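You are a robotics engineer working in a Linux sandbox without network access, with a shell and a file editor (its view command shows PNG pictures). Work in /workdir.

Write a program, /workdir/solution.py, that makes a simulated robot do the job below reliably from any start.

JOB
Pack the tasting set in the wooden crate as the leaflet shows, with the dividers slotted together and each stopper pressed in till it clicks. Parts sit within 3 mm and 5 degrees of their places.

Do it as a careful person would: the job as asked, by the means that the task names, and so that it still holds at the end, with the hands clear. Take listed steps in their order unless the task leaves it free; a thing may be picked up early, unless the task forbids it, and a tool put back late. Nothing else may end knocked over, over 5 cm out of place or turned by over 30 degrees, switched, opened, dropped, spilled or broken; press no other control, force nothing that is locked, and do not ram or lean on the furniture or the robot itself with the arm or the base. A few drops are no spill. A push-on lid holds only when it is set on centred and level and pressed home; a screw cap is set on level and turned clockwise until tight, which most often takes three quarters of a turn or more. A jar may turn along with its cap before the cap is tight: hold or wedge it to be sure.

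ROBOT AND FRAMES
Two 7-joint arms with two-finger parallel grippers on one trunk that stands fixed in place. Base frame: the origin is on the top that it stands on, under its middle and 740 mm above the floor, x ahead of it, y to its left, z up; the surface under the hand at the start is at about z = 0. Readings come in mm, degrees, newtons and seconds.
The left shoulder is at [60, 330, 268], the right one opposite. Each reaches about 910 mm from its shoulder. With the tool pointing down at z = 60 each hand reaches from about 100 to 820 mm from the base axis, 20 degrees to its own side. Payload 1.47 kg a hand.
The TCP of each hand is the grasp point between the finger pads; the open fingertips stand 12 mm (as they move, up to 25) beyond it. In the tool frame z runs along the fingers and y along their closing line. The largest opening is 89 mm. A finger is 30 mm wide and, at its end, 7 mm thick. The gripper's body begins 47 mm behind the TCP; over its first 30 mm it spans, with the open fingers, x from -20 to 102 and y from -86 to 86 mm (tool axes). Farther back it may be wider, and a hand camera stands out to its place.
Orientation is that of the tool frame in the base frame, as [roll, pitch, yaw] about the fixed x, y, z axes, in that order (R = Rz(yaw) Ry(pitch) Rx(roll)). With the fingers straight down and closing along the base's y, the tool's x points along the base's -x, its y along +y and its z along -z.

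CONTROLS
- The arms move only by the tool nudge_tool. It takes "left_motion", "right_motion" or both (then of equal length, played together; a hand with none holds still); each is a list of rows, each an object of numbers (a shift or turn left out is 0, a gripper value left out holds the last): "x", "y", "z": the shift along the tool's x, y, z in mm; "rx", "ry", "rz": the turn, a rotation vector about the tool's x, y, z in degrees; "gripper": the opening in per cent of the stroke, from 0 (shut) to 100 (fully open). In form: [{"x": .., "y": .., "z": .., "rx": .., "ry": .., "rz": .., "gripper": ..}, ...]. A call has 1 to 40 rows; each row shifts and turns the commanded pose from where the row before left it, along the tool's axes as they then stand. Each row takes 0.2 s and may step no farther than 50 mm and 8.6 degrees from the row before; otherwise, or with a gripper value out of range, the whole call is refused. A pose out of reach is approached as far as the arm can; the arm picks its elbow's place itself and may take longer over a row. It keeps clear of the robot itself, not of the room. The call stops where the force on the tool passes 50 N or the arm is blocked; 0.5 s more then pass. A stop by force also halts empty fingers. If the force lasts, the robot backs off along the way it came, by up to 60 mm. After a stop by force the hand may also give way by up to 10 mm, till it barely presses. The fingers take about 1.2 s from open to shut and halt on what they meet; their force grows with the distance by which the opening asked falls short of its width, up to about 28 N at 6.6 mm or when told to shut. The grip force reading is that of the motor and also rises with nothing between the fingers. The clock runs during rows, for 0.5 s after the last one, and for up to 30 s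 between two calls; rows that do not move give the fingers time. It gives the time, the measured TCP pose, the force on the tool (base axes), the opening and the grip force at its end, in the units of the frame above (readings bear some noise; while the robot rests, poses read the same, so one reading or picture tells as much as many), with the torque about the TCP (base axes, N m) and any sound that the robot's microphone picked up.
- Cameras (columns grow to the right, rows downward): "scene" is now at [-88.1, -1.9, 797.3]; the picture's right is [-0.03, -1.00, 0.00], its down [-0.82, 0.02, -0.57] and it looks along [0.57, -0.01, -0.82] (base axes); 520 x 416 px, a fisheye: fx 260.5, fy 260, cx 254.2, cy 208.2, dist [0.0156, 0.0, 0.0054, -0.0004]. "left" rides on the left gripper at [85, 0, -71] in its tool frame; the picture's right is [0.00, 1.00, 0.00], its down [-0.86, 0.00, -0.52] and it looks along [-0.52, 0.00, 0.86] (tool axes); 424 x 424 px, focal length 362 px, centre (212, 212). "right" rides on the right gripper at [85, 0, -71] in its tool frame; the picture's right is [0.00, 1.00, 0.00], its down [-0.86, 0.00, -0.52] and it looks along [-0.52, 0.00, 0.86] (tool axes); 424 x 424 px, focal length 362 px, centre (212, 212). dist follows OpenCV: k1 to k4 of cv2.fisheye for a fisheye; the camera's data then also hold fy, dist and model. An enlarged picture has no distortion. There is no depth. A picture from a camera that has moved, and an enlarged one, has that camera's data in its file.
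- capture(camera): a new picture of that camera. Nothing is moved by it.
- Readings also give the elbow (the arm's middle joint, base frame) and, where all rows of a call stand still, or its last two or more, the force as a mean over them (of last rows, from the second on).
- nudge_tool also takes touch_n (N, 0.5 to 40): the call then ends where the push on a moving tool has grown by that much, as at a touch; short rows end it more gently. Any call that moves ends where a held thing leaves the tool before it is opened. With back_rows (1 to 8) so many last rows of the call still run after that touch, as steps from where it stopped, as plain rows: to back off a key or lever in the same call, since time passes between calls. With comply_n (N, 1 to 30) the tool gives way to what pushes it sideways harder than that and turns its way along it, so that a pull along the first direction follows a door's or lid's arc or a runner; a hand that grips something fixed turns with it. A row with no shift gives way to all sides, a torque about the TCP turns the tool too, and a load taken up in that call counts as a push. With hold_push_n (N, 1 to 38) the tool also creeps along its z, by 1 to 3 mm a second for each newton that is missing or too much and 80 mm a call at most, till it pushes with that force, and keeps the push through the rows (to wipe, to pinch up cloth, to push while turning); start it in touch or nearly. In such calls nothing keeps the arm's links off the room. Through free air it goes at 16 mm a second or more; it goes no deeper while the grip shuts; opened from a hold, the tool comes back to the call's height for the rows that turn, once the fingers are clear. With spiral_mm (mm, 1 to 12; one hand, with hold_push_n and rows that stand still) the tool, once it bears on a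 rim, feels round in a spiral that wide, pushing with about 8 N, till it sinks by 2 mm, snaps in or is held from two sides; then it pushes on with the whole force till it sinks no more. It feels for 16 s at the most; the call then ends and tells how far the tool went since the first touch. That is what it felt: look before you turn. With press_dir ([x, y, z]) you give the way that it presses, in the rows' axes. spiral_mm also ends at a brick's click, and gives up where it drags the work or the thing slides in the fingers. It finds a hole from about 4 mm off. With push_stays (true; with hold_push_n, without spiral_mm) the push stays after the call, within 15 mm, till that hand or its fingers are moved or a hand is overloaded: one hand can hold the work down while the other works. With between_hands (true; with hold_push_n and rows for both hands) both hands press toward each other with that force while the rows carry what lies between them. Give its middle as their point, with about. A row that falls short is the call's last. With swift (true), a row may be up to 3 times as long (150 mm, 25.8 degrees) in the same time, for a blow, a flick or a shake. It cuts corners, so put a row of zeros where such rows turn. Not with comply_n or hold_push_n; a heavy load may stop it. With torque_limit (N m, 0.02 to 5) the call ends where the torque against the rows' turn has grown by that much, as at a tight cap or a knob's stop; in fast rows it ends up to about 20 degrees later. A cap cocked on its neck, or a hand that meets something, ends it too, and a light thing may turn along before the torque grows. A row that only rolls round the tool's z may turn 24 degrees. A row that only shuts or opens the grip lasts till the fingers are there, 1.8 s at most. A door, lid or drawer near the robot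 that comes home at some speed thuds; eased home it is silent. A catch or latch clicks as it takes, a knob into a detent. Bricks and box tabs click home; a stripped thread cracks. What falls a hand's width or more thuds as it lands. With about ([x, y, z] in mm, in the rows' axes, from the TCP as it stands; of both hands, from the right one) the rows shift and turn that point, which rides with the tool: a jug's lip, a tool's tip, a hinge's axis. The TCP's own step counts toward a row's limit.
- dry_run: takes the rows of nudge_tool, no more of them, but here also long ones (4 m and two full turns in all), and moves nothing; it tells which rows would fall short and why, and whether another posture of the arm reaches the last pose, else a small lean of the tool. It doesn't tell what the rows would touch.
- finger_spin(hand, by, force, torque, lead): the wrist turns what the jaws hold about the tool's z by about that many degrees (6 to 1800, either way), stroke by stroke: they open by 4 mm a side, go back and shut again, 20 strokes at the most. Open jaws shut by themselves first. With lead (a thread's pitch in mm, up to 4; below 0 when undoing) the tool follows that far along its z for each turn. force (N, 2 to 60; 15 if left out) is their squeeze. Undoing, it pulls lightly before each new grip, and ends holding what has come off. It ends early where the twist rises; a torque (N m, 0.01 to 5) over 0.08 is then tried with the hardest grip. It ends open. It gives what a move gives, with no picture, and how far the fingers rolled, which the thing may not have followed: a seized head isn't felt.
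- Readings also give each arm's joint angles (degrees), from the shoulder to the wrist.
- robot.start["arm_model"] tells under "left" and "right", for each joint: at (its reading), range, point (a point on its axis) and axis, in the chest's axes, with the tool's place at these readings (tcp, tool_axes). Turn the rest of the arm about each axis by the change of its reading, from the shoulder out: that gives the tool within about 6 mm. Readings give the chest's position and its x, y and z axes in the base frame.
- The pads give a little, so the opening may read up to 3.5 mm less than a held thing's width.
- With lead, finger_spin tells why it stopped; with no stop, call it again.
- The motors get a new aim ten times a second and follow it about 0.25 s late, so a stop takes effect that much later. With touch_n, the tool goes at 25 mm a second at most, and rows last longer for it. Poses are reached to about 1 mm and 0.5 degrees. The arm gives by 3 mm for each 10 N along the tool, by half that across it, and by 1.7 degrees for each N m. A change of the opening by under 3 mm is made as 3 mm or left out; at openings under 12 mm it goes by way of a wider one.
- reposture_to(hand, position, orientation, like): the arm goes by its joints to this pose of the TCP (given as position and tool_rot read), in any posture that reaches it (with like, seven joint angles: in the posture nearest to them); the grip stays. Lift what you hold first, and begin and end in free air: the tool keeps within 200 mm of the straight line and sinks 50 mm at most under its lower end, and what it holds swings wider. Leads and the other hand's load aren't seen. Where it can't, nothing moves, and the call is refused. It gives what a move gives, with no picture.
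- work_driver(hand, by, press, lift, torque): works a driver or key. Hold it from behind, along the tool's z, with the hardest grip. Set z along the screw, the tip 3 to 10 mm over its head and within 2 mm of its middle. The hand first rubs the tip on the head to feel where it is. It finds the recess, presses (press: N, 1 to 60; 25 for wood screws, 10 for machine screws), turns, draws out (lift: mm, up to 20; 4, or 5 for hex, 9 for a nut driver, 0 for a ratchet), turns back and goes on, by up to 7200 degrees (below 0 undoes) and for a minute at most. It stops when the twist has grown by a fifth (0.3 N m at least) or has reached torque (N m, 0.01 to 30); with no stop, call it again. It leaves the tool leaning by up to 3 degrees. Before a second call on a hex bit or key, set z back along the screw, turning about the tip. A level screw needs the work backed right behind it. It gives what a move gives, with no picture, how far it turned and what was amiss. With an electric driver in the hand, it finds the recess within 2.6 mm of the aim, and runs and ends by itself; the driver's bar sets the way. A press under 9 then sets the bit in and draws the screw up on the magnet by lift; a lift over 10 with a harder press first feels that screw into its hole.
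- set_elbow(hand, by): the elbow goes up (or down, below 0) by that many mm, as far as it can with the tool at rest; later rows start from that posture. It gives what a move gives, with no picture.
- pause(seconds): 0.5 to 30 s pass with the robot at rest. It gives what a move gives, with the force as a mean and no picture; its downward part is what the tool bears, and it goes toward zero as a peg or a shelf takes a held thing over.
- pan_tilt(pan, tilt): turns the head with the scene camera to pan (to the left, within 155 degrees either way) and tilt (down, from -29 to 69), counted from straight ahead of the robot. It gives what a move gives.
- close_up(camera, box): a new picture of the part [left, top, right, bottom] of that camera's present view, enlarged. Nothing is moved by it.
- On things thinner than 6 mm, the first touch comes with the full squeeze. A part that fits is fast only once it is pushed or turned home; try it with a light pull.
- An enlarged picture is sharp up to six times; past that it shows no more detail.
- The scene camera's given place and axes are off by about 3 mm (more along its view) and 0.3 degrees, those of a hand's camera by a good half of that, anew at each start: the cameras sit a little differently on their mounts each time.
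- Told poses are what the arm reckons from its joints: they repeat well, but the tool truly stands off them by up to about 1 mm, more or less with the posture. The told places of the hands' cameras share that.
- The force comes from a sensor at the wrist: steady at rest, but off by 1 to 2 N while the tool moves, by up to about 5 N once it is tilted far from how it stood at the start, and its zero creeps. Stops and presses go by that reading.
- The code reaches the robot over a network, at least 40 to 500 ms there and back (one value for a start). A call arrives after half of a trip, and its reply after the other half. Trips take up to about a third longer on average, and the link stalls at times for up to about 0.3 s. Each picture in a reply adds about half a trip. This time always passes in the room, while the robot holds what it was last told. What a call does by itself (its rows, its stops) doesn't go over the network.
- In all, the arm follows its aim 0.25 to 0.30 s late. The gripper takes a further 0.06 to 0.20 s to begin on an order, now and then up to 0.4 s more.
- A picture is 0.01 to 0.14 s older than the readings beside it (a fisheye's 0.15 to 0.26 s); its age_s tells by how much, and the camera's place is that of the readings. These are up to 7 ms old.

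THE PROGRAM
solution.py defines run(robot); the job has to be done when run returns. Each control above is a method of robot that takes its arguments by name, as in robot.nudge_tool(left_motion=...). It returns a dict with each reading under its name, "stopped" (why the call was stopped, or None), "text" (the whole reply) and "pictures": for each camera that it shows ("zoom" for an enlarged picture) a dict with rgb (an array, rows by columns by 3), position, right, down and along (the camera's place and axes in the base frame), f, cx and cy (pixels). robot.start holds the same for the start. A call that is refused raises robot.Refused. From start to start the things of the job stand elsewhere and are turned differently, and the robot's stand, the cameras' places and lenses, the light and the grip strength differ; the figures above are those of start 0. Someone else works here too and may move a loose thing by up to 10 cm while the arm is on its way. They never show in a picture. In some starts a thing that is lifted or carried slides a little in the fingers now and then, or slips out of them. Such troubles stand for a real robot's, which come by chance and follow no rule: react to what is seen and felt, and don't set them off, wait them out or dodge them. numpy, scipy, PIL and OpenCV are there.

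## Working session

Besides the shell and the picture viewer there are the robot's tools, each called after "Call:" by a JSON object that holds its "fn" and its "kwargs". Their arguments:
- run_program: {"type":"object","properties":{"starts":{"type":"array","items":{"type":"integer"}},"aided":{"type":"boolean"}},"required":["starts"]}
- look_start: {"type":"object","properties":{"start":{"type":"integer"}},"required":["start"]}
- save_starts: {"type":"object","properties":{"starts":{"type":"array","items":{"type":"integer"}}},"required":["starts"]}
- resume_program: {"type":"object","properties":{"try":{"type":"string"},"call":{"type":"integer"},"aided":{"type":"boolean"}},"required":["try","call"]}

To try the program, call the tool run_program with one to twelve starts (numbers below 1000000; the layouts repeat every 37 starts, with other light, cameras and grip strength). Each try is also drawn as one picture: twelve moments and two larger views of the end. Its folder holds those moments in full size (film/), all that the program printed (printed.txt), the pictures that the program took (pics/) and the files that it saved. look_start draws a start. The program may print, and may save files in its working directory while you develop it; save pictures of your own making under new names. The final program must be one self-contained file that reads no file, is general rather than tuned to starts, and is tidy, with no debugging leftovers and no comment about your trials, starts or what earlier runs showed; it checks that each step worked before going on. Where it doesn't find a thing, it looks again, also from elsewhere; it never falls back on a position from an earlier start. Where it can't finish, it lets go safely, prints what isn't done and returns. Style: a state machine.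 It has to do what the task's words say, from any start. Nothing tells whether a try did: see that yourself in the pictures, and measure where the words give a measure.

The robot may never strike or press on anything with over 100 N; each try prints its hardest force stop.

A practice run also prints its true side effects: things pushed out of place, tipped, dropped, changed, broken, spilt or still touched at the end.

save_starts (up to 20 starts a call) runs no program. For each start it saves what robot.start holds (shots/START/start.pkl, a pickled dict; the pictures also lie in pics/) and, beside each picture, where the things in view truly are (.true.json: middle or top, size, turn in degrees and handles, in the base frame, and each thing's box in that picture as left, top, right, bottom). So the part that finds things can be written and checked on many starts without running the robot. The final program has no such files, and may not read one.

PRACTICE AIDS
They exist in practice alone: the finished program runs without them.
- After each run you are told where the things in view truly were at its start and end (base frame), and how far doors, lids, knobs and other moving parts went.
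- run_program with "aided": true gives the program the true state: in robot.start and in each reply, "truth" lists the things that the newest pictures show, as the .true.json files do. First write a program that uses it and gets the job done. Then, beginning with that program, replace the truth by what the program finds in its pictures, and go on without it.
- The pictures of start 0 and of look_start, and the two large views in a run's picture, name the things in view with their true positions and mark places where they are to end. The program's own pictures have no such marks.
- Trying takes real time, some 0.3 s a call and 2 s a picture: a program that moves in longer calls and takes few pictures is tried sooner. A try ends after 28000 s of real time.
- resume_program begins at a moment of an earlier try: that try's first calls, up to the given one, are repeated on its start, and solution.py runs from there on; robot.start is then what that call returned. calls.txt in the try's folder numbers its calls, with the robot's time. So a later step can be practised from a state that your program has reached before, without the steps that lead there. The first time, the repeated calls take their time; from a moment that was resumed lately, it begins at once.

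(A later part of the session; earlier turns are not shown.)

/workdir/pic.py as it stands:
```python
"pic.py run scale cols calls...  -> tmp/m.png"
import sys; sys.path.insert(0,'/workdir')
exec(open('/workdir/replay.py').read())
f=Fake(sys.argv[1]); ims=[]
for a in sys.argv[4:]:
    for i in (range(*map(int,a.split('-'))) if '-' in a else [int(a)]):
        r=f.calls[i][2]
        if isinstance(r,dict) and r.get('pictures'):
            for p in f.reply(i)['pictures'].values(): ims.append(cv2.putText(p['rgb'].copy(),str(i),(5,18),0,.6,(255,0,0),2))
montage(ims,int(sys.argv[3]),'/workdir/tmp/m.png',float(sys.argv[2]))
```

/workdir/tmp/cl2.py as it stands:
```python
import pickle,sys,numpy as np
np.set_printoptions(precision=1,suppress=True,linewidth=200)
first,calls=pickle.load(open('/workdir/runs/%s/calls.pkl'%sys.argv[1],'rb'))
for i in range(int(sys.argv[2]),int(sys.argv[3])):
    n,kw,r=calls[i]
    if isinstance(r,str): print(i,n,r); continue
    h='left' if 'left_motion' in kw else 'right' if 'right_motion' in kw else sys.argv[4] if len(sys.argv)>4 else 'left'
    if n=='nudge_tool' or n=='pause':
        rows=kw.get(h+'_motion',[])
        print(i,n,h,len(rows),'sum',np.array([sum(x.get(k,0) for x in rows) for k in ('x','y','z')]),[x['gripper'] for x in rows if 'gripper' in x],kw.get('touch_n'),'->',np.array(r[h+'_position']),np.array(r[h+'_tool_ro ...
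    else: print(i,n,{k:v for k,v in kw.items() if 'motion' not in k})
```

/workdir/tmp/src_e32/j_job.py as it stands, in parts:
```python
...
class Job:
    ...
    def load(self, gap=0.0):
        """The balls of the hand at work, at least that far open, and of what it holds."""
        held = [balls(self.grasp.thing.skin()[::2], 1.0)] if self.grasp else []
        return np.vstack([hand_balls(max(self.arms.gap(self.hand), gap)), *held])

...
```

```bash
cd /workdir; sed -n 1,173p src/c_robot.py; cat replay.py
```

```text
# ---------------------------------------------------------------- the robot's own shape

SIDE, OTHER = {"left": -1, "right": 1}, {"left": "right", "right": "left"}
JOINT_LOW = np.radians([-175, -116, -175, -3, -175, -95, -175])
JOINT_HIGH = np.radians([175, 118, 175, 181, 175, 178, 175])
STROKE = 88.8
CAMERA_AT = np.array([85.3, 0.0, -70.6])     # in the tool frame
CAMERA_DIP = rad(58.84)                      # below level, with the tool pointing down
FINGERS_DOWN = np.diag([-1.0, 1.0, -1.0])


def tool_down(yaw, lean=0.0):
    return about_z(yaw) @ turn(lean * Y) @ FINGERS_DOWN


def shoulder(hand):
    return np.array([60.0, -330.0 * SIDE[hand], 268.0])


def forward(hand, q):
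    """TCP, tool axes, joint places and joint axes for joint angles (..., 7)."""
    links = [shoulder(hand), (0, 0, 0), (0, 0, 293), (52.5, 0, 0), (-77.5, 0, 342.5), (0, 0, 0), (-76, 0, 97)]
    R = np.broadcast_to(np.eye(3), q.shape[:-1] + (3, 3))
    p, places, axes = 0.0, [], []
    for i, link in enumerate(links):
        axis = Y if i % 2 else SIDE[hand] * Z
        p = p + R @ np.array(link, float)
        places.append(p)
        axes.append(R @ axis)
        R = R @ turn(q[..., i, None] * axis)
    return p + 149.8 * R[..., 2], R * [-1, -1, 1], np.stack(places, -2), np.stack(axes, -2)


def joint_margin(q):
    return np.minimum(q - JOINT_LOW, JOINT_HIGH - q).min(-1)


def follow(hand, q, p, R, steps=8):
    """The joints that a straight move to (p, R) ends in, kept off their limits, and how far it falls short."""
    p0, R0, _, _ = forward(hand, q)
    swing = rotvec(R @ R0.swapaxes(-1, -2))
    for part in [*np.linspace(0, 1, steps + 1)[1:], 1, 1, 1]:
        tcp, tool, places, axes = forward(hand, q)
        error = np.concatenate([p0 + part * (p - p0) - tcp,
                                300 * rotvec(turn(part * swing) @ R0 @ tool.swapaxes(-1, -2))], -1)
        J = np.concatenate([np.cross(axes, tcp[..., None, :] - places), 300 * axes], -1)
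        solver = J @ np.linalg.inv(J.swapaxes(-1, -2) @ J + 60 * np.eye(6))
        relief = np.clip(q, JOINT_LOW + rad(18), JOINT_HIGH - rad(18)) - q
        step = relief + (solver @ (error - (relief[..., None, :] @ J)[..., 0, :])[..., None])[..., 0]
        step *= np.minimum(1, 0.5 / np.abs(step).max(-1, keepdims=True).clip(1e-9))
        q = np.clip(q + step, JOINT_LOW + rad(2), JOINT_HIGH - rad(2))
    return q, np.linalg.norm(error, axis=-1)


def posture(hand, p, R, flipped=False):
    """An elbow-up posture for tool poses, and how far it falls short. With the wrist flipped, it reaches nearer in."""
    reach = p - 200 * R[..., 2] - shoulder(hand)
    azimuth = np.arctan2(reach[..., 1], reach[..., 0])
    yaw = np.arctan2(-R[..., 1, 0] - R[..., 0, 1], R[..., 1, 1] - R[..., 0, 0])
    seed = np.radians([80, -25, -80, 140, 150, -45, 15] if flipped else [0, -25, 0, 125, 0, 80, 180])
    q = np.broadcast_to(seed, azimuth.shape + (7,)).copy()
    q[..., 0] += SIDE[hand] * azimuth
    q[..., 6] = wrap(q[..., 6] + SIDE[hand] * (azimuth - yaw)).clip(-rad(165), rad(165))
    return follow(hand, q, p, R, 10)


def is_flipped(q):
    return abs(q[4]) > rad(125)


def written_like(q, other):
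    """Of the two sets of shoulder angles that give a posture, the one nearer to another posture's."""
    twin = np.r_[wrap(q[0] + math.pi), -q[1], wrap(q[2] + math.pi), q[3:]]
    return min(q, twin, key=lambda angles: np.abs(angles - other).sum())


def tip_reach(gap):
    """How far the fingertips stand beyond the TCP."""
    return math.sqrt(55 ** 2 - (35.5 - (STROKE - gap) / 2) ** 2) - 30.3


def box_points(xs, ys, zs, spacing):
    """Points on the faces of a box."""
    ticks = [np.linspace(a, b, max(2, math.ceil(abs(b - a) / spacing) + 1)) for a, b in (xs, ys, zs)]
    grid = np.stack(np.meshgrid(*ticks, indexing="ij"), -1)
    face = np.ones(grid.shape[:3], bool)
    face[1:-1, 1:-1, 1:-1] = False
    return grid[face]


def balls(points, radius=0.0):
    return np.column_stack([points, np.broadcast_to(radius, len(points))])


def finger_parts(gap):
    """The convex parts of one finger, each as balls (x, y, z, radius) in the tool frame."""
    y, tip = gap / 2, tip_reach(gap)
    elbow = [np.interp(gap, [0, 44, STROKE], v) for v in ([46, 64, 79], [-45, -53, -70])]
    link = [(x, *yz) for yz in np.linspace((y + 11, tip - 46), elbow, 7) for x in (-4, 4)]
    return [balls(box_points((-15.5, 15.5), (y, y + 7), (tip - 43, tip), 8)),
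            balls(box_points((-9, 9), (y + 7, y + 13.5), (tip - 43, tip - 10), 9)),
            balls(link, 7.5)]


def finger_balls(gap):
    finger = np.vstack(finger_parts(gap))
    return np.vstack([finger, finger * [1, -1, 1, 1]])


def hand_balls(gap):
    body = [(x * w, y, z, 10) for z, w in ((-57, 13), (-80, 17), (-105, 21), (-135, 24))
            for x in (-1, 1) for y in (-41, -20, 0, 20, 41)]
    back = [(-41, y, z, 11) for y in (-9, 9) for z in (-93, -112)]
    camera = [(96, 0, -84, 20), (75, 0, -101, 8), (55, 0, -114, 8)]
    wrist = [(0, 0, z, 44) for z in (-170, -205, -245)] + [(0, y, -172, 13) for y in (-48, 48)]
    return np.vstack([finger_balls(gap), body, back, camera, wrist])


def arm_balls(hand, q):
    """Balls along the forearm and wrist for postures (..., 7)."""
    places = forward(hand, q)[2]
    elbow, wrist, flange = places[..., 3, :], places[..., 4, :], places[..., 6, :]
    centres = np.stack([elbow + t * (wrist - elbow) for t in (0, 0.3, 0.55, 0.8, 1)] + [(wrist + flange) / 2], -2)
    return centres, np.array([85, 80, 75, 70, 65, 50.0])


def hide_robot(view, joints, tools, gaps, own=None):
    """Mark what the arms, the fingers and the head's mast hide in a view."""
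    around = unit(box_points((-1, 1), (-1, 1), (-1, 1), 1))

    def capsule(a, b, radius):
        for t in np.linspace(0, 1, 5)[:-1]:
            view.hide(np.vstack([a + (b - a) * s + radius * around for s in (t, t + 0.25)]))
    close = view.pose.p[2] < 340        # a hand's camera close to the things has the robot's trunk behind them
    if not close:
        view.hide(box_points((-100, 76), (-28, 28), (95, 108), 200))
        view.hide(np.vstack([53 * heading(np.linspace(0, 6.3, 16)) + z * Z for z in (0, 60)]))
        capsule(np.array([-20.0, 0, 110]), np.array([-90.0, 0, 520]), 22)
    for hand in SIDE:
        places, axes = forward(hand, joints[hand])[2:]
        if not close:
            foot = shoulder(hand) * [1, 1, 0]
            view.hide(np.vstack([foot + r * heading(np.linspace(0, 6.3, 16)) + z * Z for r, z in ((66, 0), (56, 230))]))
            capsule(places[1] - 55 * axes[1], places[1] + 55 * axes[1], 68)
            capsule(places[1], places[3], 85)
        for part in finger_parts(gaps[hand]):
            for flip in (1, -1):
                hull = (part[:, None, :3] + (part[:, None, 3:] + 0.4) * around).reshape(-1, 3)
                view.hide(tools[hand].out(hull * [1, flip, 1]))
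        if hand != own:
            capsule(places[3], places[4], 80)
            capsule(places[4], tools[hand].out([0, 0, -95]), 62)
            capsule(tools[hand].out([30, 0, -125]), tools[hand].out([96, 0, -84]), 20)


def calibrate_mount(views):
    """The shift of a hand's camera, found from the outline of its open fingers. Views are in the tool frame."""
    y = STROKE / 2
    edges = mirrored(np.vstack([line((11, y + 0.7, 12), (-10, y + 0.7, 12), (0, -0.7, 0.7), 1.2),
                                line((-15, y + 0.2, 6), (-15, y + 0.25, -15), (-0.7, -0.7, 0), 1.2),
                                line((16, y + 6.7, 9), (16, y + 6.7, 2), Y, 0.6),
                                line((14.2, y + 3, 11.5), (14.2, y + 6, 11.5), Z, 0.2)]), 1)

    def score(shifts, blur):
        points, total = edges[:, :3] - shifts[:, None], 0
        for view in views:
            step = view.steps(view.colour(blur), points, edges[:, 3:], 1.3 * blur + 0.3)
            total = total + (strength(step, 0.4) - 0.5 * soft(step[..., 0], 0.4)).mean(1)
        return total / len(views)
    shift, _ = maximise(lambda s: score(s, 2.5), [0, 0, 0], [1.8] * 3, 7, 200)
    return maximise(lambda s: score(s, 0.8), shift, [0.4] * 3)

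"replay(run, upto): runs the present src against a recorded try; stops (raising Stop) at call number upto or where the calls diverge"
import sys,os,glob,pickle; sys.path.insert(0,'/workdir')
exec(open('/workdir/dev.py').read())
OPT=dict(replay=1,most=10); exec(open('/workdir/devtail.py').read())
class Stop(BaseException): pass
class Fake:
    class Refused(Exception): pass
    def __init__(s,run,upto=None):
        s.dir='/workdir/runs/'+run if os.path.isdir('/workdir/runs/'+run) else glob.glob('/workdir/runs/%s*'%run)[0]; s.start,s.calls=pickle.load(open(s.dir+'/calls.pkl','rb')); s.i=0; s.upto=upto
        s.files=sorted((f for f in glob.glob(s.dir+'/pics/*.png') if not os.path.basename(f).startswith('000')),key=lambda f:int(os.path.basename(f).split('_')[0]))
        s.pic={}; k=0
        for i,(n,kw,r) in enumerate(s.calls):
            if isinstance(r,dict) and r.get('pictures'):
                for c in r['pictures']:
                    if k<len(s.files): s.pic[i,c]=s.files[k]
                    k+=1
    def reply(s,i):
        r=dict(s.calls[i][2])
        if r.get('pictures'): r['pictures']={c:dict(v,rgb=np.array(Image.open(s.pic[i,c]).convert('RGB'))) for c,v in r['pictures'].items()}
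        return r
    def __getattr__(s,name):
        def call(**kw):
            if s.i==s.upto or s.i>=len(s.calls): raise Stop('end')
            n,k,r=s.calls[s.i]
            if n!=name: raise Stop('diverged at %d: %s was %s'%(s.i,name,n))
            s.i+=1
            if isinstance(r,str): raise s.Refused(r)
            return s.reply(s.i-1)
        return call
def replay(run,upto=None):
    os.chdir('/workdir/tmp'); fake=Fake(run,upto); rec=Rec(fake); job=Job(rec); instrument(rec,job)
    try: job.run()
    except Stop as e: print('stopped:',e,fake.i)
    for n,f in list(globals().items()):
        if callable(f) and hasattr(f,'orig'): globals()[n]=f.orig
    os.chdir('/workdir'); return job,fake
```

```bash
cd /workdir; python3 - <<'E'
import pickle,numpy as np
np.set_printoptions(precision=0,suppress=True,linewidth=200)
s,c=pickle.load(open('runs/040_start185/calls.pkl','rb'))
for i in list(range(928,961)):
    n,k,r=c[i]
    if isinstance(r,dict) and 'right_joint angles' in r:
        print(i,n,np.array(r['right_position']),np.array(r['right_joint angles']),np.array(r['right_elbow']),r['stopped'])
    else: print(i,n,r if isinstance(r,str) else r['text'][:200])
print(c[958][2]['text'])
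print(c[958][1])
E
```

```text
928 nudge_tool [ 150. -760.  351.] [ -23.  -12.  -49.  105.   -9.   83. -100.] [  19. -355.  562.] None
929 nudge_tool [ 150. -760.  350.] [ -23.  -12.  -49.  105.   -9.   83. -100.] [  19. -355.  562.] None
930 pause [ 150. -760.  350.] [ -23.  -12.  -49.  105.   -9.   83. -100.] [  19. -355.  562.] None
931 reposture_to [ 150. -760.  350.] [ -75.   -8.   -3.  105.   -0.   82. -108.] [  61. -343.  565.] None
932 nudge_tool [ 150. -760.  350.] [ -75.   -8.   -3.  105.   -0.   82. -108.] [  61. -343.  565.] None
933 reposture_to [ 150. -760.  350.] [ -75.   -8.   -3.  105.   -0.   82. -108.] [  61. -343.  565.] None
934 dry_run every row is in reach
935 nudge_tool [ 150. -760.  350.] [ -75.   -8.   -3.  105.   -0.   82. -108.] [  61. -343.  565.] None
936 pause [ 150. -760.  350.] [ -75.   -8.   -3.  105.   -0.   82. -108.] [  61. -343.  565.] None
937 dry_run every row is in reach
938 nudge_tool [ -30. -152.  159.] [-163.  -45.  -54.  152.  -38.   99.    3.] [ 225. -234.  497.] None
939 nudge_tool [  16. -161.  140.] [-169.  -66.  -61.  155.  -45.  107.   19.] [ 303. -236.  412.] None
940 set_elbow [  16. -161.  140.] [-175.  -57.  -58.  156.  -42.  101.   14.] [ 286. -264.  450.] None
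941 nudge_tool [  16. -162.  140.] [-174.  -59.  -58.  156.  -42.  102.   14.] [ 290. -260.  444.] None
942 pause [  16. -161.  140.] [-174.  -59.  -58.  156.  -42.  102.   14.] [ 290. -260.  444.] None
943 dry_run every row is in reach
944 capture taken
945 nudge_tool [  16. -161.  138.] [-172.  -60.  -59.  156.  -43.  103.   16.] [ 293. -254.  437.] None
946 nudge_tool [  17. -161.   70.] [-167.  -60.  -75.  160.  -55.   95.   20.] [ 289. -226.  427.] None
947 nudge_tool [  16. -161.   69.] [-167.  -60.  -76.  160.  -55.   94.   20.] [ 289. -225.  427.] None
948 nudge_tool [  16. -161.   69.] [-167.  -60.  -76.  160.  -55.   94.   20.] [ 289. -225.  427.] None
949 nudge_tool [  15. -162.  139.] [-170.  -63.  -61.  156.  -44.  105.   18.] [ 298. -242.  423.] None
950 nudge_tool [  15. -161.  139.] [-170.  -63.  -61.  156.  -44.  105.   18.] [ 298. -242.  423.] None
951 pause [  15. -161.  139.] [-170.  -63.  -61.  156.  -44.  105.   18.] [ 298. -242.  423.] None
952 capture taken
953 dry_run every row is in reach
954 nudge_tool [  15. -160.  289.] [-160.  -67.  -44.  135.  -29.  129.   25.] [ 288. -207.  416.] None
955 reposture_to it found no way there; nothing moved
956 dry_run every row is in reach
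957 nudge_tool [  15. -161.  291.] [-160.  -67.  -44.  135.  -29.  129.   25.] [ 287. -208.  416.] None
958 reposture_to [  36. -329.  389.] [-77. -64.  -9. 132.  -2. 141.  15.] [ -1. -97. 442.] stopped (right hand): the held thing left the tool; the commanded pose is now the measured one
959 nudge_tool [  35. -329.  389.] [-77. -64.  -9. 132.  -2. 141.  15.] [ -1. -96. 442.] None
960 reposture_to [  36. -329.  389.] [-103.  -63.    1.  133.   -6.  139.  -11.] [ 114. -100.  450.] None
clock: 1410.0
left_position: [-130.3, 750.0, 329.7]
left_tool_rot: [-179.9, 0.2, -150.0]
left_wrist_force: [0.1, -0.2, -0.1]
left_wrist_torque: [0.02, 0.02, 0.02]
left_finger_gap: 88.3
left_finger_force: 0.1
left_joint angles: [-106.6, -3.5, -7.6, 104.2, -0.3, 79.4, 95.9]
left_elbow: [44.0, 360.0, 563.9]
right_position: [35.8, -328.8, 389.1]
right_tool_rot: [178.8, 29.9, -95.8]
right_wrist_force: [-2.7, 1.2, 0.4]
right_wrist_torque: [-0.17, -0.35, -0.19]
right_finger_gap: 8.8
right_finger_force: 1.5
right_joint angles: [-77.2, -64.1, -9.1, 132.0, -1.7, 141.0, 15.4]
right_elbow: [-0.9, -97.0, 442.1]
the right upper arm leant on something, up to 11 N
chest position: [0.0, -0.1, 268.0]
chest axes: [[1.0, 0.0001, 0.0], [-0.0001, 1.0, 0.0], [0.0, 0.0, 1.0]]
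head pan, tilt: [-3.1, 62.1]
stopped (right hand): the held thing left the tool; the commanded pose is now the measured one
{'hand': 'right', 'position': [14.799999999257246, -160.39999999921204, 290.00000000069247], 'like': [119.42575081975646, -38.97526855035, 3.696412575957381, 140.30496954181467, -11.913689752712061, 104.96127078230674, -29.027953770055834], 'orientation': [-179.99999999989782, 29.900000000166862, 150.3999999999829]}
```

```bash
cd /workdir; grep -n -i "blue glass\|Trouble\|Not done" runs/040_start187/log.txt | cut -c1-240 | head -60; tail -30 runs/040_start187/log.txt | cut -c1-240
```

```text
13:      blue glass [ 394.4 -270.7   39. ] ax [0.0, 0.0, 1.0] q0.53 err [ 0.4 -0.7  0. ] tilt 0 
14:      blue glass [ 221.1 -141.7   39. ] ax [0.0, 0.0, 1.0] q0.61 err [1.1 0.3 0. ] tilt 0 
15:      blue glass [ 504.5 -336.8   20.3] ax [0.99, -0.12, 0.11] q0.61 err [0.5 0.2 0.3] tilt 86 
84:138/263 TROUBLE take stopped in row 5 (left hand): the held thing left the tool; the commanded pose is now the measured one
308:812/1395   plan blue glass [ 221. -142.   39.] ax [0.0, 0.0, 1.0] left b0 w44 c0/5/10 lean 0/0 way [0. 0. 1.] to blue glass [372.9  58.8  46. ] ax [0.0, 0.0, 1.0]
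311:824/1426   fit track blue glass [ 220.  -142.8   39. ] ax [0.0, 0.0, 1.0] moved [-1.  -0.8  0. ] 0deg q0.57 err [ 0.  -0.8  0. ] tilt 0
313:830/1433   fit track blue glass [ 219.9 -142.7   39. ] ax [0.0, 0.0, 1.0] moved [-0.1  0.1  0. ] 0deg q0.59 err [-0.1 -0.7  0. ] tilt 0
320:851/1463   offset blue glass [-1.3 -0.1] q0.62 err [ 1.2 -0.5  0. ] tilt 0
327:869/1498 TROUBLE take the fingers didn't get hold of the green glass
382:1049/1798   plan blue glass [ 394.9 -270.6   39. ] ax [0.0, 0.0, 1.0] right b0 w44 c0/4/8 lean 0/0 way [0. 0. 1.] to blue glass [373.1   2.4  46. ] ax [0.0, 0.0, 1.0]
384:1055/1804   fit track blue glass [ 394.  -269.7   39. ] ax [0.0, 0.0, 1.0] moved [-0.9  0.9  0. ] 0deg q0.62 err [0.  0.3 0. ] tilt 0
386:1059/1813 TROUBLE take stopped in row 5 (right hand): the held thing left the tool; the commanded pose is now the measured one
395:      blue glass [ 393.8 -270.7   39. ] ax [0.0, 0.0, 1.0] q0.55 err [-0.2 -0.7  0. ] tilt 0
397:1104/1887   plan blue glass [ 393.8 -270.7   39. ] ax [0.0, 0.0, 1.0] right b0 w44 c0/4/9 lean 0/0 way [0. 0. 1.] to blue glass [373.5   2.2  46. ] ax [0.0, 0.0, 1.0]
399:1109/1895   fit track blue glass [ 394.  -269.8   39. ] ax [0.0, 0.0, 1.0] moved [0.1 0.9 0. ] 0deg q0.61 err [-0.   0.2  0. ] tilt 0
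406:1132/1927   offset blue glass [0.2 0.9] q0.64 err [ 0.9  0.3 -0. ] tilt 0
419:1163/1972   plan blue glass [ 504.  -336.4   20.3] ax [0.99, -0.13, 0.11] right b60 w42 c1/6/18 lean 24/60 way [0. 0. 1.] to blue glass [ 515. -310.   31.] ax [0.0, 0.0, 1.0]
421:1169/1982   fit track blue glass [ 503.3 -336.6   20.3] ax [0.99, -0.13, 0.11] moved [-0.7 -0.1  0. ] 0deg q0.61 err [-0.7  0.4  0.3] tilt 86
428:1190/2023   plan blue glass [ 515. -310.   30.] ax [0.0, 0.0, 1.0] right b0 w44 c0/5/10 lean 0/0 way [0. 0. 1.] to blue glass [372.9 -54.9  46. ] ax [0.0, 0.0, 1.0]
450:1190/2023   plan blue glass [ 515. -310.   30.] ax [0.0, 0.0, 1.0] right b0 w44 c0/5/10 lean 0/0 way [0. 0. 1.] to blue glass [372.9 -54.9  46. ] ax [0.0, 0.0, 1.0]
472:1190/2023   plan blue glass [ 515. -310.   30.] ax [0.0, 0.0, 1.0] right b0 w44 c0/5/10 lean 0/0 way [0. 0. 1.] to blue glass [372.9 -54.9  46. ] ax [0.0, 0.0, 1.0]
494:1190/2023   plan blue glass [ 515. -310.   30.] ax [0.0, 0.0, 1.0] right b0 w44 c0/5/10 lean 0/0 way [0. 0. 1.] to blue glass [372.9 -54.9  46. ] ax [0.0, 0.0, 1.0]
516:1190/2023   plan blue glass [ 515. -310.   30.] ax [0.0, 0.0, 1.0] right b0 w44 c0/5/10 lean 0/0 way [0. 0. 1.] to blue glass [372.9 -54.9  46. ] ax [0.0, 0.0, 1.0]
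538:1190/2023   plan blue glass [ 515. -310.   30.] ax [0.0, 0.0, 1.0] right b0 w44 c0/5/10 lean 0/0 way [0. 0. 1.] to blue glass [372.9 -54.9  46. ] ax [0.0, 0.0, 1.0]
560:1190/2023   plan blue glass [ 515. -310.   30.] ax [0.0, 0.0, 1.0] right b0 w44 c0/5/10 lean 0/0 way [0. 0. 1.] to blue glass [372.9 -54.9  46. ] ax [0.0, 0.0, 1.0]
582:1190/2023   plan blue glass [ 515. -310.   30.] ax [0.0, 0.0, 1.0] right b0 w44 c0/6/10 lean 0/0 way [0. 0. 1.] to blue glass [372.9 -54.9  46. ] ax [0.0, 0.0, 1.0]
604:1190/2023   plan blue glass [ 515. -310.   30.] ax [0.0, 0.0, 1.0] right b0 w44 c0/6/10 lean 0/0 way [0. 0. 1.] to blue glass [372.9 -54.9  46. ] ax [0.0, 0.0, 1.0]
626:1190/2023   plan blue glass [ 515. -310.   30.] ax [0.0, 0.0, 1.0] right b0 w44 c0/7/10 lean 0/0 way [0. 0. 1.] to blue glass [372.9 -54.9  46. ] ax [0.0, 0.0, 1.0]
648:1190/2023   plan blue glass [ 515. -310.   30.] ax [0.0, 0.0, 1.0] right b0 w44 c0/9/10 lean 0/0 way [0. 0. 1.] to blue glass [372.9 -54.9  46. ] ax [0.0, 0.0, 1.0]
670:1190/2023   plan blue glass [ 515. -310.   30.] ax [0.0, 0.0, 1.0] right b-15 w44 c1/6/6 lean 15/15 way [0. 0. 1.] to blue glass [ 470. -415.   31.] ax [0.0, 0.0, 1.0]
692:1190/2023   plan blue glass [ 515. -310.   30.] ax [0.0, 0.0, 1.0] right b-15 w44 c1/6/6 lean 15/15 way [0. 0. 1.] to blue glass [ 470. -415.   31.] ax [0.0, 0.0, 1.0]
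714:1190/2023   plan blue glass [ 515. -310.   30.] ax [0.0, 0.0, 1.0] right b-15 w44 c1/6/6 lean 15/15 way [0. 0. 1.] to blue glass [ 470. -415.   31.] ax [0.0, 0.0, 1.0]
736:1190/2023   plan blue glass [ 515. -310.   30.] ax [0.0, 0.0, 1.0] right b-15 w44 c1/6/6 lean 15/15 way [0. 0. 1.] to blue glass [ 470. -415.   31.] ax [0.0, 0.0, 1.0]
758:1190/2023   plan blue glass [ 515. -310.   30.] ax [0.0, 0.0, 1.0] right b-15 w44 c1/6/6 lean 15/15 way [0. 0. 1.] to blue glass [ 470. -415.   31.] ax [0.0, 0.0, 1.0]
780:1190/2023   plan blue glass [ 515. -310.   30.] ax [0.0, 0.0, 1.0] right b-15 w44 c1/6/6 lean 15/15 way [0. 0. 1.] to blue glass [ 470. -415.   31.] ax [0.0, 0.0, 1.0]
802:1190/2023   plan blue glass [ 515. -310.   30.] ax [0.0, 0.0, 1.0] right b15 w44 c1/5/5 lean 15/15 way [0. 0. 1.] to blue glass [ 470. -415.   31.] ax [0.0, 0.0, 1.0]
824:1190/2023   plan blue glass [ 515. -310.   30.] ax [0.0, 0.0, 1.0] right b15 w44 c1/5/5 lean 15/15 way [0. 0. 1.] to blue glass [ 470. -415.   31.] ax [0.0, 0.0, 1.0]
846:1190/2023   plan blue glass [ 515. -310.   30.] ax [0.0, 0.0, 1.0] right b15 w44 c1/5/5 lean 15/15 way [0. 0. 1.] to blue glass [ 470. -415.   31.] ax [0.0, 0.0, 1.0]
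868:1190/2023   plan blue glass [ 515. -310.   30.] ax [0.0, 0.0, 1.0] right b15 w44 c1/5/5 lean 15/15 way [0. 0. 1.] to blue glass [ 470. -415.   31.] ax [0.0, 0.0, 1.0]
890:1190/2023   plan blue glass [ 515. -310.   30.] ax [0.0, 0.0, 1.0] right b15 w44 c1/6/5 lean 15/15 way [0. 0. 1.] to blue glass [ 470. -415.   31.] ax [0.0, 0.0, 1.0]
912:1190/2023   plan blue glass [ 515. -310.   30.] ax [0.0, 0.0, 1.0] right b15 w44 c1/6/5 lean 15/15 way [0. 0. 1.] to blue glass [ 470. -415.   31.] ax [0.0, 0.0, 1.0]
1111:1190/2023   UNSEEN blue glass 0 views q0.00
1115:1190/2023   UNSEEN blue glass 0 views q0.00
1151:1228/2127   offset blue glass [-1.8 -1.4] q0.48 err [ 0.1 -0.1  0. ] tilt 0
1152:1228/2127   offset blue glass [ 1.3 -0.7] q0.52 err [-0.3 -0.2  0. ] tilt 0
1159:1235/2142   plan blue glass [371.7  60.1  45. ] ax [0.0, 0.0, 1.0] right b0 w44 c0/9/6 lean 0/0 way [0. 0. 1.] to blue glass [373.2  58.3  45. ] ax [0.0, 0.0, 1.0]
1161:1242/2152   offset blue glass [-2.6 -0.1] q0.65 err [1.  0.5 0. ] tilt 0
1164:1256/2172   offset blue glass [ 1.1 -0.5] q0.59 err [-0.3  0.8  0. ] tilt 0
1176:1275/2204   offset blue glass [ 1.5 -0.7] q0.54 err [-0.4  0.   0. ] tilt 0
1177:1275/2204   offset blue glass [ 0.8 -0.3] q0.54 err [-0.2 -0.3  0. ] tilt 0
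1228/2127 STATE choose cpu 222
1228/2127 STATE centre cpu 222
1228/2127   plan orange glass [260.2  56.9  45. ] ax [0.0, 0.0, 1.0] right b0 w44 c0/10/9 lean 0/0 way [0. 0. 1.] to orange glass [259.5  59.4  45. ] ax [0.0, 0.0, 1.0]
1235/2142   offset orange glass [ 0.8 -0.1] q0.49 err [ 0.  -0.1 -0. ] tilt 0
1235/2142 STATE choose cpu 223
1235/2142 STATE centre cpu 223
1235/2142   plan blue glass [371.7  60.1  45. ] ax [0.0, 0.0, 1.0] right b0 w44 c0/9/6 lean 0/0 way [0. 0. 1.] to blue glass [373.2  58.3  45. ] ax [0.0, 0.0, 1.0]
1242/2152   crate sight_crate [317.2  30.1] -90.0 q0.66 [array([316.,  31.])]
1242/2152   offset blue glass [-2.6 -0.1] q0.65 err [1.  0.5 0. ] tilt 0
1246/2161   gap 43.6
1256/2172   crate sight_crate [317.2  30.1] -90.0 q0.66 [array([316.,  31.])]
1256/2172   offset blue glass [ 1.1 -0.5] q0.59 err [-0.3  0.8  0. ] tilt 0
1256/2172 STATE choose cpu 223
1256/2172 STATE review cpu 223
1261/2177   crate sight_crate [317.2  30. ] -90.0 q0.66 [array([316.,  31.])]
1267/2187   crate sight_crate [317.1  30.2] -90.1 q0.65 [array([316.,  31.])]
1275/2204   crate sight_crate [317.2  30.1] -90.1 q0.65 [array([316.,  31.])]
1275/2204   offset blue bottle [-2.   0.6] q0.61 err [ 0.1 -0.4 -0.5] tilt 0
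1275/2204   offset green bottle [-1.6  0.9] q0.51 err [ 0.4  0.3 -0.5] tilt 0
1275/2204   offset orange bottle [-0.1  0.3] q0.52 err [ 0.8  0.  -0.5] tilt 0
1275/2204   offset orange glass [ 1.3 -0.6] q0.43 err [-0.3 -0.4 -0. ] tilt 0
1275/2204   offset orange glass [1.2 0. ] q0.42 err [  0.1 -57.3   0. ] tilt 0
1275/2204   offset orange glass [-0.4 -0.6] q0.46 err [  -0.7 -112.7    0. ] tilt 0
1275/2204   offset blue glass [ 1.5 -0.7] q0.54 err [-0.4  0.   0. ] tilt 0
1275/2204   offset blue glass [ 0.8 -0.3] q0.54 err [-0.2 -0.3  0. ] tilt 0
1275/2204   offset green glass [1.  0.6] q0.52 err [-0.1 -0.3  0. ] tilt 0
1275/2204   offset green glass [0.1 0. ] q0.51 err [ 0.1 -0.4  0. ] tilt 0
1275/2204   offset green glass [ 0.1 -0.7] q0.52 err [-0.8 -0.4  0. ] tilt 0
1275/2204 STATE choose cpu 226
1281/2226   REPOSTURE right
```

```bash
cd /workdir; grep -n -i "green bottle\|Trouble\|Not done\|stopper" runs/040_start190/log.txt | cut -c1-240 | head -90
```

```text
20:      green bottle [ 571.5 -251.6   22.4] ax [1.0, -0.05, -0.0] q0.64 err [1.5 0.4 0.4] tilt 90 
25:      stopper [156.8  30.9  12. ] ax [0.0, 0.0, 1.0] q0.58  
26:      stopper [221.2  37.4  19.5] ax [0.01, -0.92, 0.39] q0.67  
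27:      stopper [228.6 190.4  30.6] ax [-0.04, -0.9, 0.44] q0.55 
29:      stopper [155.7  30.   12. ] ax [0.0, 0.0, 1.0] q0.48  
30:      stopper [220.   31.4  15.3] ax [0.07, 0.03, 1.0] q0.35  
31:      stopper [227.  185.9  24. ] ax [0.0, 0.0, 1.0] q0.56 
132:407/701   plan green bottle [ 571.5 -251.6   22.4] ax [1.0, -0.05, -0.0] right b90 w44 c2/4/4 lean 0/0 way [0. 0. 1.] to green bottle [ 530. -325.   23.] ax [-0.0, -1.0, 0.0]
134:413/714   fit track green bottle [ 570.6 -251.8   22.4] ax [1.0, -0.06, -0.0] moved [-0.9 -0.2  0. ] 1deg q0.49 err [0.6 0.2 0.4] tilt 90
140:      green bottle [ 531.  -325.4   20.9] ax [-0.01, -1.0, 0.01] q0.60 err [ 1.  -0.4 -1.1] tilt 90
142:449/772   plan green bottle [ 531.  -325.4   20.9] ax [-0.01, -1.0, 0.01] right b60 w44 c2/8/17 lean 29/60 way [0. 0. 1.] to green bottle [ 530.  -325.    48.5] ax [0.0, 0.0, 1.0]
144:455/787   fit track green bottle [ 530.5 -323.8   20.9] ax [-0.0, -1.0, 0.01] moved [-0.5  1.5  0. ] 0deg q0.70 err [ 0.5  1.2 -1.1] tilt 90
150:476/822   plan green bottle [ 530.  -325.    47.5] ax [0.0, 0.0, 1.0] right b0 w23 c0/4/4 lean 0/0 way [0. 0. 1.] to green bottle [366.6 217.1  63.5] ax [0.0, 0.0, 1.0]
152:481/828   fit track green bottle [ 531.2 -324.    47.5] ax [0.0, 0.0, 1.0] moved [1.2 1.  0. ] 0deg q0.60 err [ 0.2 -0.  -0.5] tilt 0
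161:504/864   offset green bottle [ 0.2 -0. ] q0.70 err [ 0.7  0.9 -0.5] tilt 0
163:504/864   plan stopper [227.  185.9  24. ] ax [0.0, 0.0, 1.0] right b0 w24 c0/4/0 lean 0/0 way [0. 0. 1.] to stopper [424.1 217.2 120. ] ax [0.0, 0.0, 1.0]
165:511/870   fit track stopper [226.8 185.9  24. ] ax [0.0, 0.0, 1.0] moved [-0.1 -0.   0. ] 0deg q0.67 
171:526/887 STATE seat_stopper cpu 35
174:533/902 STATE press_stopper cpu 35
194:559/933   plan stopper [220.   31.4  15.3] ax [0.07, 0.03, 1.0] right b0 w24 c0/4/0 lean 4/0 way [0. 0. 1.] to stopper [366.8 217.  120. ] ax [0.0, 0.0, 1.0]
196:566/942   fit track stopper [219.7  31.3  15.3] ax [0.07, 0.03, 1.0] moved [-0.3 -0.1  0. ] 0deg q0.65 
201:579/958   offset green bottle [ 0.3 -0.6] q0.74 err [ 0.5 -0.3 -0.5] tilt 0
202:579/958 STATE seat_stopper cpu 36
205:587/973 STATE press_stopper cpu 36
208:594/978   offset green bottle [-0.7 -0.2] q0.70 err [ 0.5  0.7 -0.5] tilt 0
226:617/1009   offset green bottle [-2.9  0.8] q0.70 err [ 0.6  2.4 -0.5] tilt 0
228:617/1009 STATE press_stopper cpu 37
230:622/1013   offset green bottle [-2.9  0.5] q0.70 err [ 0.6  2.4 -0.5] tilt 0
249:644/1043   offset green bottle [-4.5  1. ] q0.71 err [ 0.2  2.3 -0.5] tilt 0
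251:644/1043 STATE press_stopper cpu 38
254:649/1046   offset green bottle [-4.6  0.9] q0.71 err [ 0.4  2.4 -0.5] tilt 0
273:671/1076   offset green bottle [-6.   1.6] q0.71 err [ 0.1  3.  -0.5] tilt 0
275:671/1076 STATE press_stopper cpu 38
278:678/1082   offset green bottle [-6.   1.6] q0.71 err [ 0.1  3.  -0.5] tilt 0
296:699/1111   offset green bottle [-6.6  2.4] q0.70 err [ 0.3  3.  -0.5] tilt 0
298:699/1111 STATE press_stopper cpu 39
300:704/1114   offset green bottle [-6.5  2.6] q0.69 err [ 0.3  2.8 -0.5] tilt 0
318:725/1143   offset green bottle [-6.7  3.1] q0.70 err [ 0.1  2.4 -0.5] tilt 0
320:725/1143 STATE press_stopper cpu 39
323:731/1148   offset green bottle [-6.6  3.1] q0.70 err [ 0.3  2.5 -0.5] tilt 0
341:753/1178   offset green bottle [-6.8  3.8] q0.70 err [ 0.3  2.6 -0.5] tilt 0
343:753/1178 STATE press_stopper cpu 40
345:758/1181   offset green bottle [-6.9  3.8] q0.70 err [ 0.2  2.7 -0.5] tilt 0
363:781/1212   offset green bottle [-6.7  4.4] q0.70 err [-0.1  1.9 -0.5] tilt 0
365:781/1212 STATE press_stopper cpu 40
367:786/1216   offset green bottle [-6.8  4.3] q0.70 err [-0.2  2.1 -0.5] tilt 0
386:807/1245   offset green bottle [-6.9  4.8] q0.70 err [ 0.5  2.6 -0.5] tilt 0
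389:807/1245   plan green bottle [373.5 226.6  62.5] ax [0.0, 0.0, 1.0] right b0 w23 c0/4/3 lean 0/0 way [0. 0. 1.] to green bottle [368.7 219.8  62.5] ax [0.0, 0.0, 1.0]
391:815/1253   offset green bottle [-6.4  2.8] q0.54 err [-1.4  2.  -0.5] tilt 0
393:820/1264 TROUBLE centre the fingers didn't get hold of the green bottle
401:868/1346   fit take_stock stopper [312.6 220.7 110. ] ax [0.0, 0.0, 1.0] moved [-0.4 -0.8  0. ] 0deg q0.31 
405:868/1346   plan green bottle [372.4 226.9  62.5] ax [0.0, 0.0, 1.0] right b0 w23 c0/4/4 lean 0/0 way [0. 0. 1.] to green bottle [369.6 220.5  62.5] ax [0.0, 0.0, 1.0]
407:875/1357   offset green bottle [-2.2  2. ] q0.50 err [-2.2 -2.3 -0.5] tilt 0
409:879/1367 TROUBLE centre the fingers didn't get hold of the green bottle
419:922/1440   fit take_stock stopper [311.6 219.3 110. ] ax [0.0, 0.0, 1.0] moved [-1.2 -2.3  0. ] 0deg q0.32 
423:922/1440   plan green bottle [371.4 222.9  62.5] ax [0.0, 0.0, 1.0] right b0 w23 c0/4/4 lean 0/0 way [0. 0. 1.] to green bottle [369.4 220.7  62.5] ax [0.0, 0.0, 1.0]
425:929/1452   UNSEEN green bottle 1 views q0.31
427:933/1462 TROUBLE centre the fingers didn't get hold of the green bottle
437:978/1537   fit take_stock stopper [312.3 221.  110. ] ax [0.0, 0.0, 1.0] moved [-0.8 -0.4  0. ] 0deg q0.27 
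441:978/1537   plan green bottle [371.7 222.7  62.5] ax [0.0, 0.0, 1.0] right b0 w23 c0/4/4 lean 0/0 way [0. 0. 1.] to green bottle [369.7 220.5  62.5] ax [0.0, 0.0, 1.0]
443:985/1549   offset green bottle [-3.5  1.7] q0.38 err [-2.9 -0.9 -0.5] tilt 0
445:985/1549   plan stopper [156.9  31.2  12. ] ax [0.0, 0.0, 1.0] right b0 w24 c0/1/0 lean 0/0 way [0. 0. 1.] to stopper [311.8 220.8 120. ] ax [0.0, 0.0, 1.0]
447:993/1559   fit track stopper [155.3  29.3  12. ] ax [0.0, 0.0, 1.0] moved [-1.6 -1.8  0. ] 0deg q0.63 
453:1009/1578 STATE seat_stopper cpu 61
456:1016/1593 STATE press_stopper cpu 61
640:1444/2218   UNSEEN green bottle 3 views q0.34
662:1470/2255   UNSEEN green bottle 3 views q0.33
```

```bash
cd /workdir; sed -n 419,452p runs/040_start187/log.txt | cut -c1-200; echo ......; sed -n 192,250p runs/040_start190/log.txt | cut -c1-200
```

```text
1163/1972   plan blue glass [ 504.  -336.4   20.3] ax [0.99, -0.13, 0.11] right b60 w42 c1/6/18 lean 24/60 way [0. 0. 1.] to blue glass [ 515. -310.   31.] ax [0.0, 0.0, 1.0]
1163/1972 STATE take cpu 92
1169/1982   fit track blue glass [ 503.3 -336.6   20.3] ax [0.99, -0.13, 0.11] moved [-0.7 -0.1  0. ] 0deg q0.61 err [-0.7  0.4  0.3] tilt 86
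1172/1990   gap 41.1
1175/1993 STATE carry cpu 92
1180/2008   drift right [  82.   60.  -88.  -11. -135.   85.   89.] [-90. -61. 105. 165.  -8. -49.  73.]
1182/2008 STATE set_down cpu 92
1185/2016   lower 0.5 xy [ 0.7 -0.3] F [-0.2, 2.5, 0.6]
1190/2023 STATE choose cpu 92
1190/2023   plan blue glass [ 515. -310.   30.] ax [0.0, 0.0, 1.0] right b0 w44 c0/5/10 lean 0/0 way [0. 0. 1.] to blue glass [372.9 -54.9  46. ] ax [0.0, 0.0, 1.0]
1190/2023 STATE take cpu 93
1190/2023   NO ROUTE [ 504.5 -307.3  107.2] [ 359.6 -314.8  290. ]
1190/2023   NO ROUTE [ 504.5 -307.3  107.2] [ 359.6 -314.8  290. ]
1190/2023   NO WAY [ 359.6 -314.8  290. ]
1190/2023   NO ROUTE [ 504.5 -307.3  107.2] [ 419.5 -311.8  340. ]
1190/2023   NO ROUTE [ 504.5 -307.3  107.2] [ 419.5 -311.8  340. ]
1190/2023   NO WAY [ 419.5 -311.8  340. ]
1190/2023   NO ROUTE [ 504.5 -307.3  107.2] [ 359.6 -314.8  290. ]
1190/2023   NO ROUTE [ 504.5 -307.3  107.2] [ 359.6 -314.8  290. ]
1190/2023   NO WAY [ 359.6 -314.8  290. ]
1190/2023   NO ROUTE [ 504.5 -307.3  107.2] [ 419.5 -311.8  340. ]
1190/2023   NO ROUTE [ 504.5 -307.3  107.2] [ 419.5 -311.8  340. ]
1190/2023   NO WAY [ 419.5 -311.8  340. ]
1190/2023   NO ROUTE [ 504.5 -307.3  107.2] [ 359.6 -314.8  290. ]
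1190/2023   NO ROUTE [ 504.5 -307.3  107.2] [ 359.6 -314.8  290. ]
1190/2023   NO WAY [ 359.6 -314.8  290. ]
1190/2023   NO ROUTE [ 504.5 -307.3  107.2] [ 419.5 -311.8  340. ]
1190/2023   NO ROUTE [ 504.5 -307.3  107.2] [ 419.5 -311.8  340. ]
1190/2023   NO WAY [ 419.5 -311.8  340. ]
1190/2023   NO WAY [ 515.  -310.   141.2]
1190/2023 STATE choose cpu 95
1190/2023   plan blue glass [ 515. -310.   30.] ax [0.0, 0.0, 1.0] right b0 w44 c0/5/10 lean 0/0 way [0. 0. 1.] to blue glass [372.9 -54.9  46. ] ax [0.0, 0.0, 1.0]
1190/2023 STATE take cpu 96
1190/2023   NO ROUTE [ 504.5 -307.3  107.2] [ 359.6 -314.8  290. ]
......
559/933   offset blue bottle [-1.6  0. ] q0.61 err [-0.2  1.5 -0.5] tilt 0
559/933 STATE choose cpu 36
559/933   plan stopper [220.   31.4  15.3] ax [0.07, 0.03, 1.0] right b0 w24 c0/4/0 lean 4/0 way [0. 0. 1.] to stopper [366.8 217.  120. ] ax [0.0, 0.0, 1.0]
559/933 STATE take cpu 36
566/942   fit track stopper [219.7  31.3  15.3] ax [0.07, 0.03, 1.0] moved [-0.3 -0.1  0. ] 0deg q0.65 
568/948   gap 23.4
572/951 STATE carry cpu 36
579/958   crate sight_crate [368.7 132.2] -90.1 q0.66 [array([367., 130.])]
579/958   crate sight_crate [366.4 131.5] -90.4 q0.61 [array([367., 130.])]
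579/958   offset green bottle [ 0.3 -0.6] q0.74 err [ 0.5 -0.3 -0.5] tilt 0
579/958 STATE seat_stopper cpu 36
583/967   lower 5.7 xy [0.4 0.4] F [0.2, 0.1, 1.1]
587/973 STATE choose cpu 36
587/973 STATE press_stopper cpu 36
594/978   crate sight_crate [368.5 132. ] -90.0 q0.66 [array([367., 130.])]
594/978   crate sight_crate [366.2 131.5] -90.3 q0.62 [array([367., 130.])]
594/978   offset green bottle [-0.7 -0.2] q0.70 err [ 0.5  0.7 -0.5] tilt 0
595/981   gap 0.0
598/987   lower 12.6 xy [0.2 0.2] F [-0.4, -0.2, 1.5]
599/988   shift [-0.1 -0.1 -2.5] [367.  218.1 158.5] F [-0.2 -0.5  3.5]
600/989   shift [-0.1 -0.2 -2.5] [366.6 218.3 158.3] F [-0.6 -1.1  7.5]
601/990   shift [-0.2 -0.4 -2.5] [367.6 218.4 158.5] F [-0.8 -1.4 10.2]
602/991   shift [-0.3 -0.5 -2.5] [366.8 218.5 158.3] F [-0.8 -1.7 13.4]
603/992   shift [-0.3 -0.6 -2.5] [366.9 218.3 158.2] F [-0.9 -1.2 15.7]
604/993   shift [-0.3 -0.4 -2.5] [366.8 218.4 158.1] F [-0.5 -1.5 18.1]
605/994   shift [-0.2 -0.5 -2.5] [366.9 218.6 158.1] F [-1.  -1.9 21.6]
606/995   shift [-0.3 -0.6 -2.5] [367.2 219.  158. ] F [-1.5 -2.6 24. ]
607/996   shift [-0.5 -0.9 -2.5] [367.  218.7 158. ] F [-0.7 -1.5 26.6]
608/998   shift [-0.2 -0.5 -2.5] [367.1 218.9 157.9] F [-1.  -1.9 29.2]
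609/999   shift [-0.3 -0.6 -2.5] [366.9 218.9 157.9] F [-0.4 -1.8 32.4]
610/1000   shift [-0.1 -0.6 -2.5] [367.  218.8 157.8] F [-0.7 -1.2 34.8]
611/1001   shift [-0.2 -0.4 -2.5] [367.2 219.  157.8] F [-1.  -1.3 38.4]
612/1004   shift [0.2 0.4 2.5] [367.  218.5 158.6] F [-0.3  0.4  1.8]
617/1009   crate sight_crate [368.6 132.3] -90.1 q0.66 [array([367., 131.])]
617/1009   offset green bottle [-2.9  0.8] q0.70 err [ 0.6  2.4 -0.5] tilt 0
617/1009 STATE choose cpu 37
617/1009 STATE press_stopper cpu 37
622/1013   crate sight_crate [368.9 132.5] -90.1 q0.66 [array([367., 131.])]
622/1013   offset green bottle [-2.9  0.5] q0.70 err [ 0.6  2.4 -0.5] tilt 0
623/1016   gap 0.0
624/1019   lower 12.5 xy [0.7 0.2] F [-0.2, 0.2, 1.6]
625/1020   shift [-0.1  0.  -2.5] [368.4 220.7 158.4] F [-0.2 -0.2  3.5]
626/1021   shift [-0.1 -0.1 -2.5] [368.4 221.1 158.3] F [-0.4 -1.4  7.6]
627/1022   shift [-0.2 -0.5 -2.5] [368.5 221.4 158.1] F [-1.1 -1.4  9.9]
628/1024   shift [-0.4 -0.5 -2.5] [368.3 221.4 157.9] F [-1.1 -1.9 13.7]
629/1025   shift [-0.4 -0.7 -2.5] [368.  221.1 158. ] F [-0.8 -1.2 15.9]
630/1026   shift [-0.3 -0.4 -2.5] [368.3 221.3 158. ] F [-1.  -1.6 17.6]
631/1027   shift [-0.4 -0.6 -2.5] [368.  221.4 157.9] F [-1.3 -1.8 21.6]
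632/1028   shift [-0.5 -0.6 -2.5] [368.  221.3 157.8] F [-1.1 -1.4 23.9]
633/1029   shift [-0.4 -0.5 -2.5] [367.9 221.4 157.8] F [-0.8 -1.5 27.3]
634/1030   shift [-0.3 -0.5 -2.5] [367.9 221.6 157.8] F [-1.3 -1.8 29.9]
635/1031   shift [-0.5 -0.6 -2.5] [368.1 221.9 157.7] F [-1.5 -1.9 33.3]
636/1032   shift [-0.5 -0.7 -2.5] [367.9 221.7 157.7] F [-0.9 -1.4 34.8]
637/1033   shift [-0.3 -0.5 -2.5] [368.  221.9 157.7] F [-1.1 -1.6 37.4]
638/1037   shift [0.3 0.5 2.5] [368.3 220.6 158.6] F [-0.1  0.3  1.6]
644/1043   crate sight_crate [369.  132.9] -90.1 q0.66 [array([367., 131.])]
644/1043   crate sight_crate [366.6 132.3] -90.4 q0.63 [array([367., 131.])]
644/1043   offset green bottle [-4.5  1. ] q0.71 err [ 0.2  2.3 -0.5] tilt 0
644/1043 STATE choose cpu 38
```

```bash
cd /workdir; sed -n 22,34p runs/040_start190/log.txt | cut -c1-200; python3 tmp/cl2.py 040_start190 560 596 right | grep -n "capture\|close_up" | cut -c1-200; python3 pic.py 040_start190 1 3 560-595
```

```text
      orange bottle [ 294.9 -186.2   56.5] ax [0.0, 0.0, 1.0] q0.52 err [ 0.9  0.8 -0.5] tilt 0 
      orange glass [ 435.2 -236.9   39. ] ax [0.0, 0.0, 1.0] q0.50 err [  -8.8 -194.9    0. ] tilt 0 
      orange glass [445.  -40.6  39. ] ax [0.0, 0.0, 1.0] q0.54 err [1.  1.4 0. ] tilt 0 
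      stopper [156.8  30.9  12. ] ax [0.0, 0.0, 1.0] q0.58  
      stopper [221.2  37.4  19.5] ax [0.01, -0.92, 0.39] q0.67  
      stopper [228.6 190.4  30.6] ax [-0.04, -0.9, 0.44] q0.55 
91/180   identify 17 views; unseen [] 
      stopper [155.7  30.   12. ] ax [0.0, 0.0, 1.0] q0.48  
      stopper [220.   31.4  15.3] ax [0.07, 0.03, 1.0] q0.35  
      stopper [227.  185.9  24. ] ax [0.0, 0.0, 1.0] q0.56 
91/180 STATE find_rack cpu 21
97/201   drift right [ 74. -12. -62.  -0. -18.   3.  15.] [ -78.   -8.    0.  105.    0.   82. -108.]
98/203   REPOSTURE right
5:564 capture {'camera': 'right'}
6:565 close_up {'camera': 'right', 'box': [127.01972823687093, 109.5584063110526, 278.0364405134776, 260.5751185876593]}
11:570 capture {'camera': 'right'}
12:571 close_up {'camera': 'right', 'box': [134.67930180719958, 193.22025721252933, 288.0187032819107, 346.55965868724047]}
17:576 capture {'camera': 'right'}
18:577 close_up {'camera': 'right', 'box': [134.67930180719964, 193.22025721252933, 288.01870328191075, 346.55965868724047]}
19:578 close_up {'camera': 'scene', 'box': [137.84608430271987, 126.62280007582696, 279.91005453897117, 268.68677031207824]}
33:592 capture {'camera': 'right'}
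34:593 close_up {'camera': 'scene', 'box': [137.91428890568142, 126.59980180133294, 279.9772986114492, 268.66281150710074]}
```

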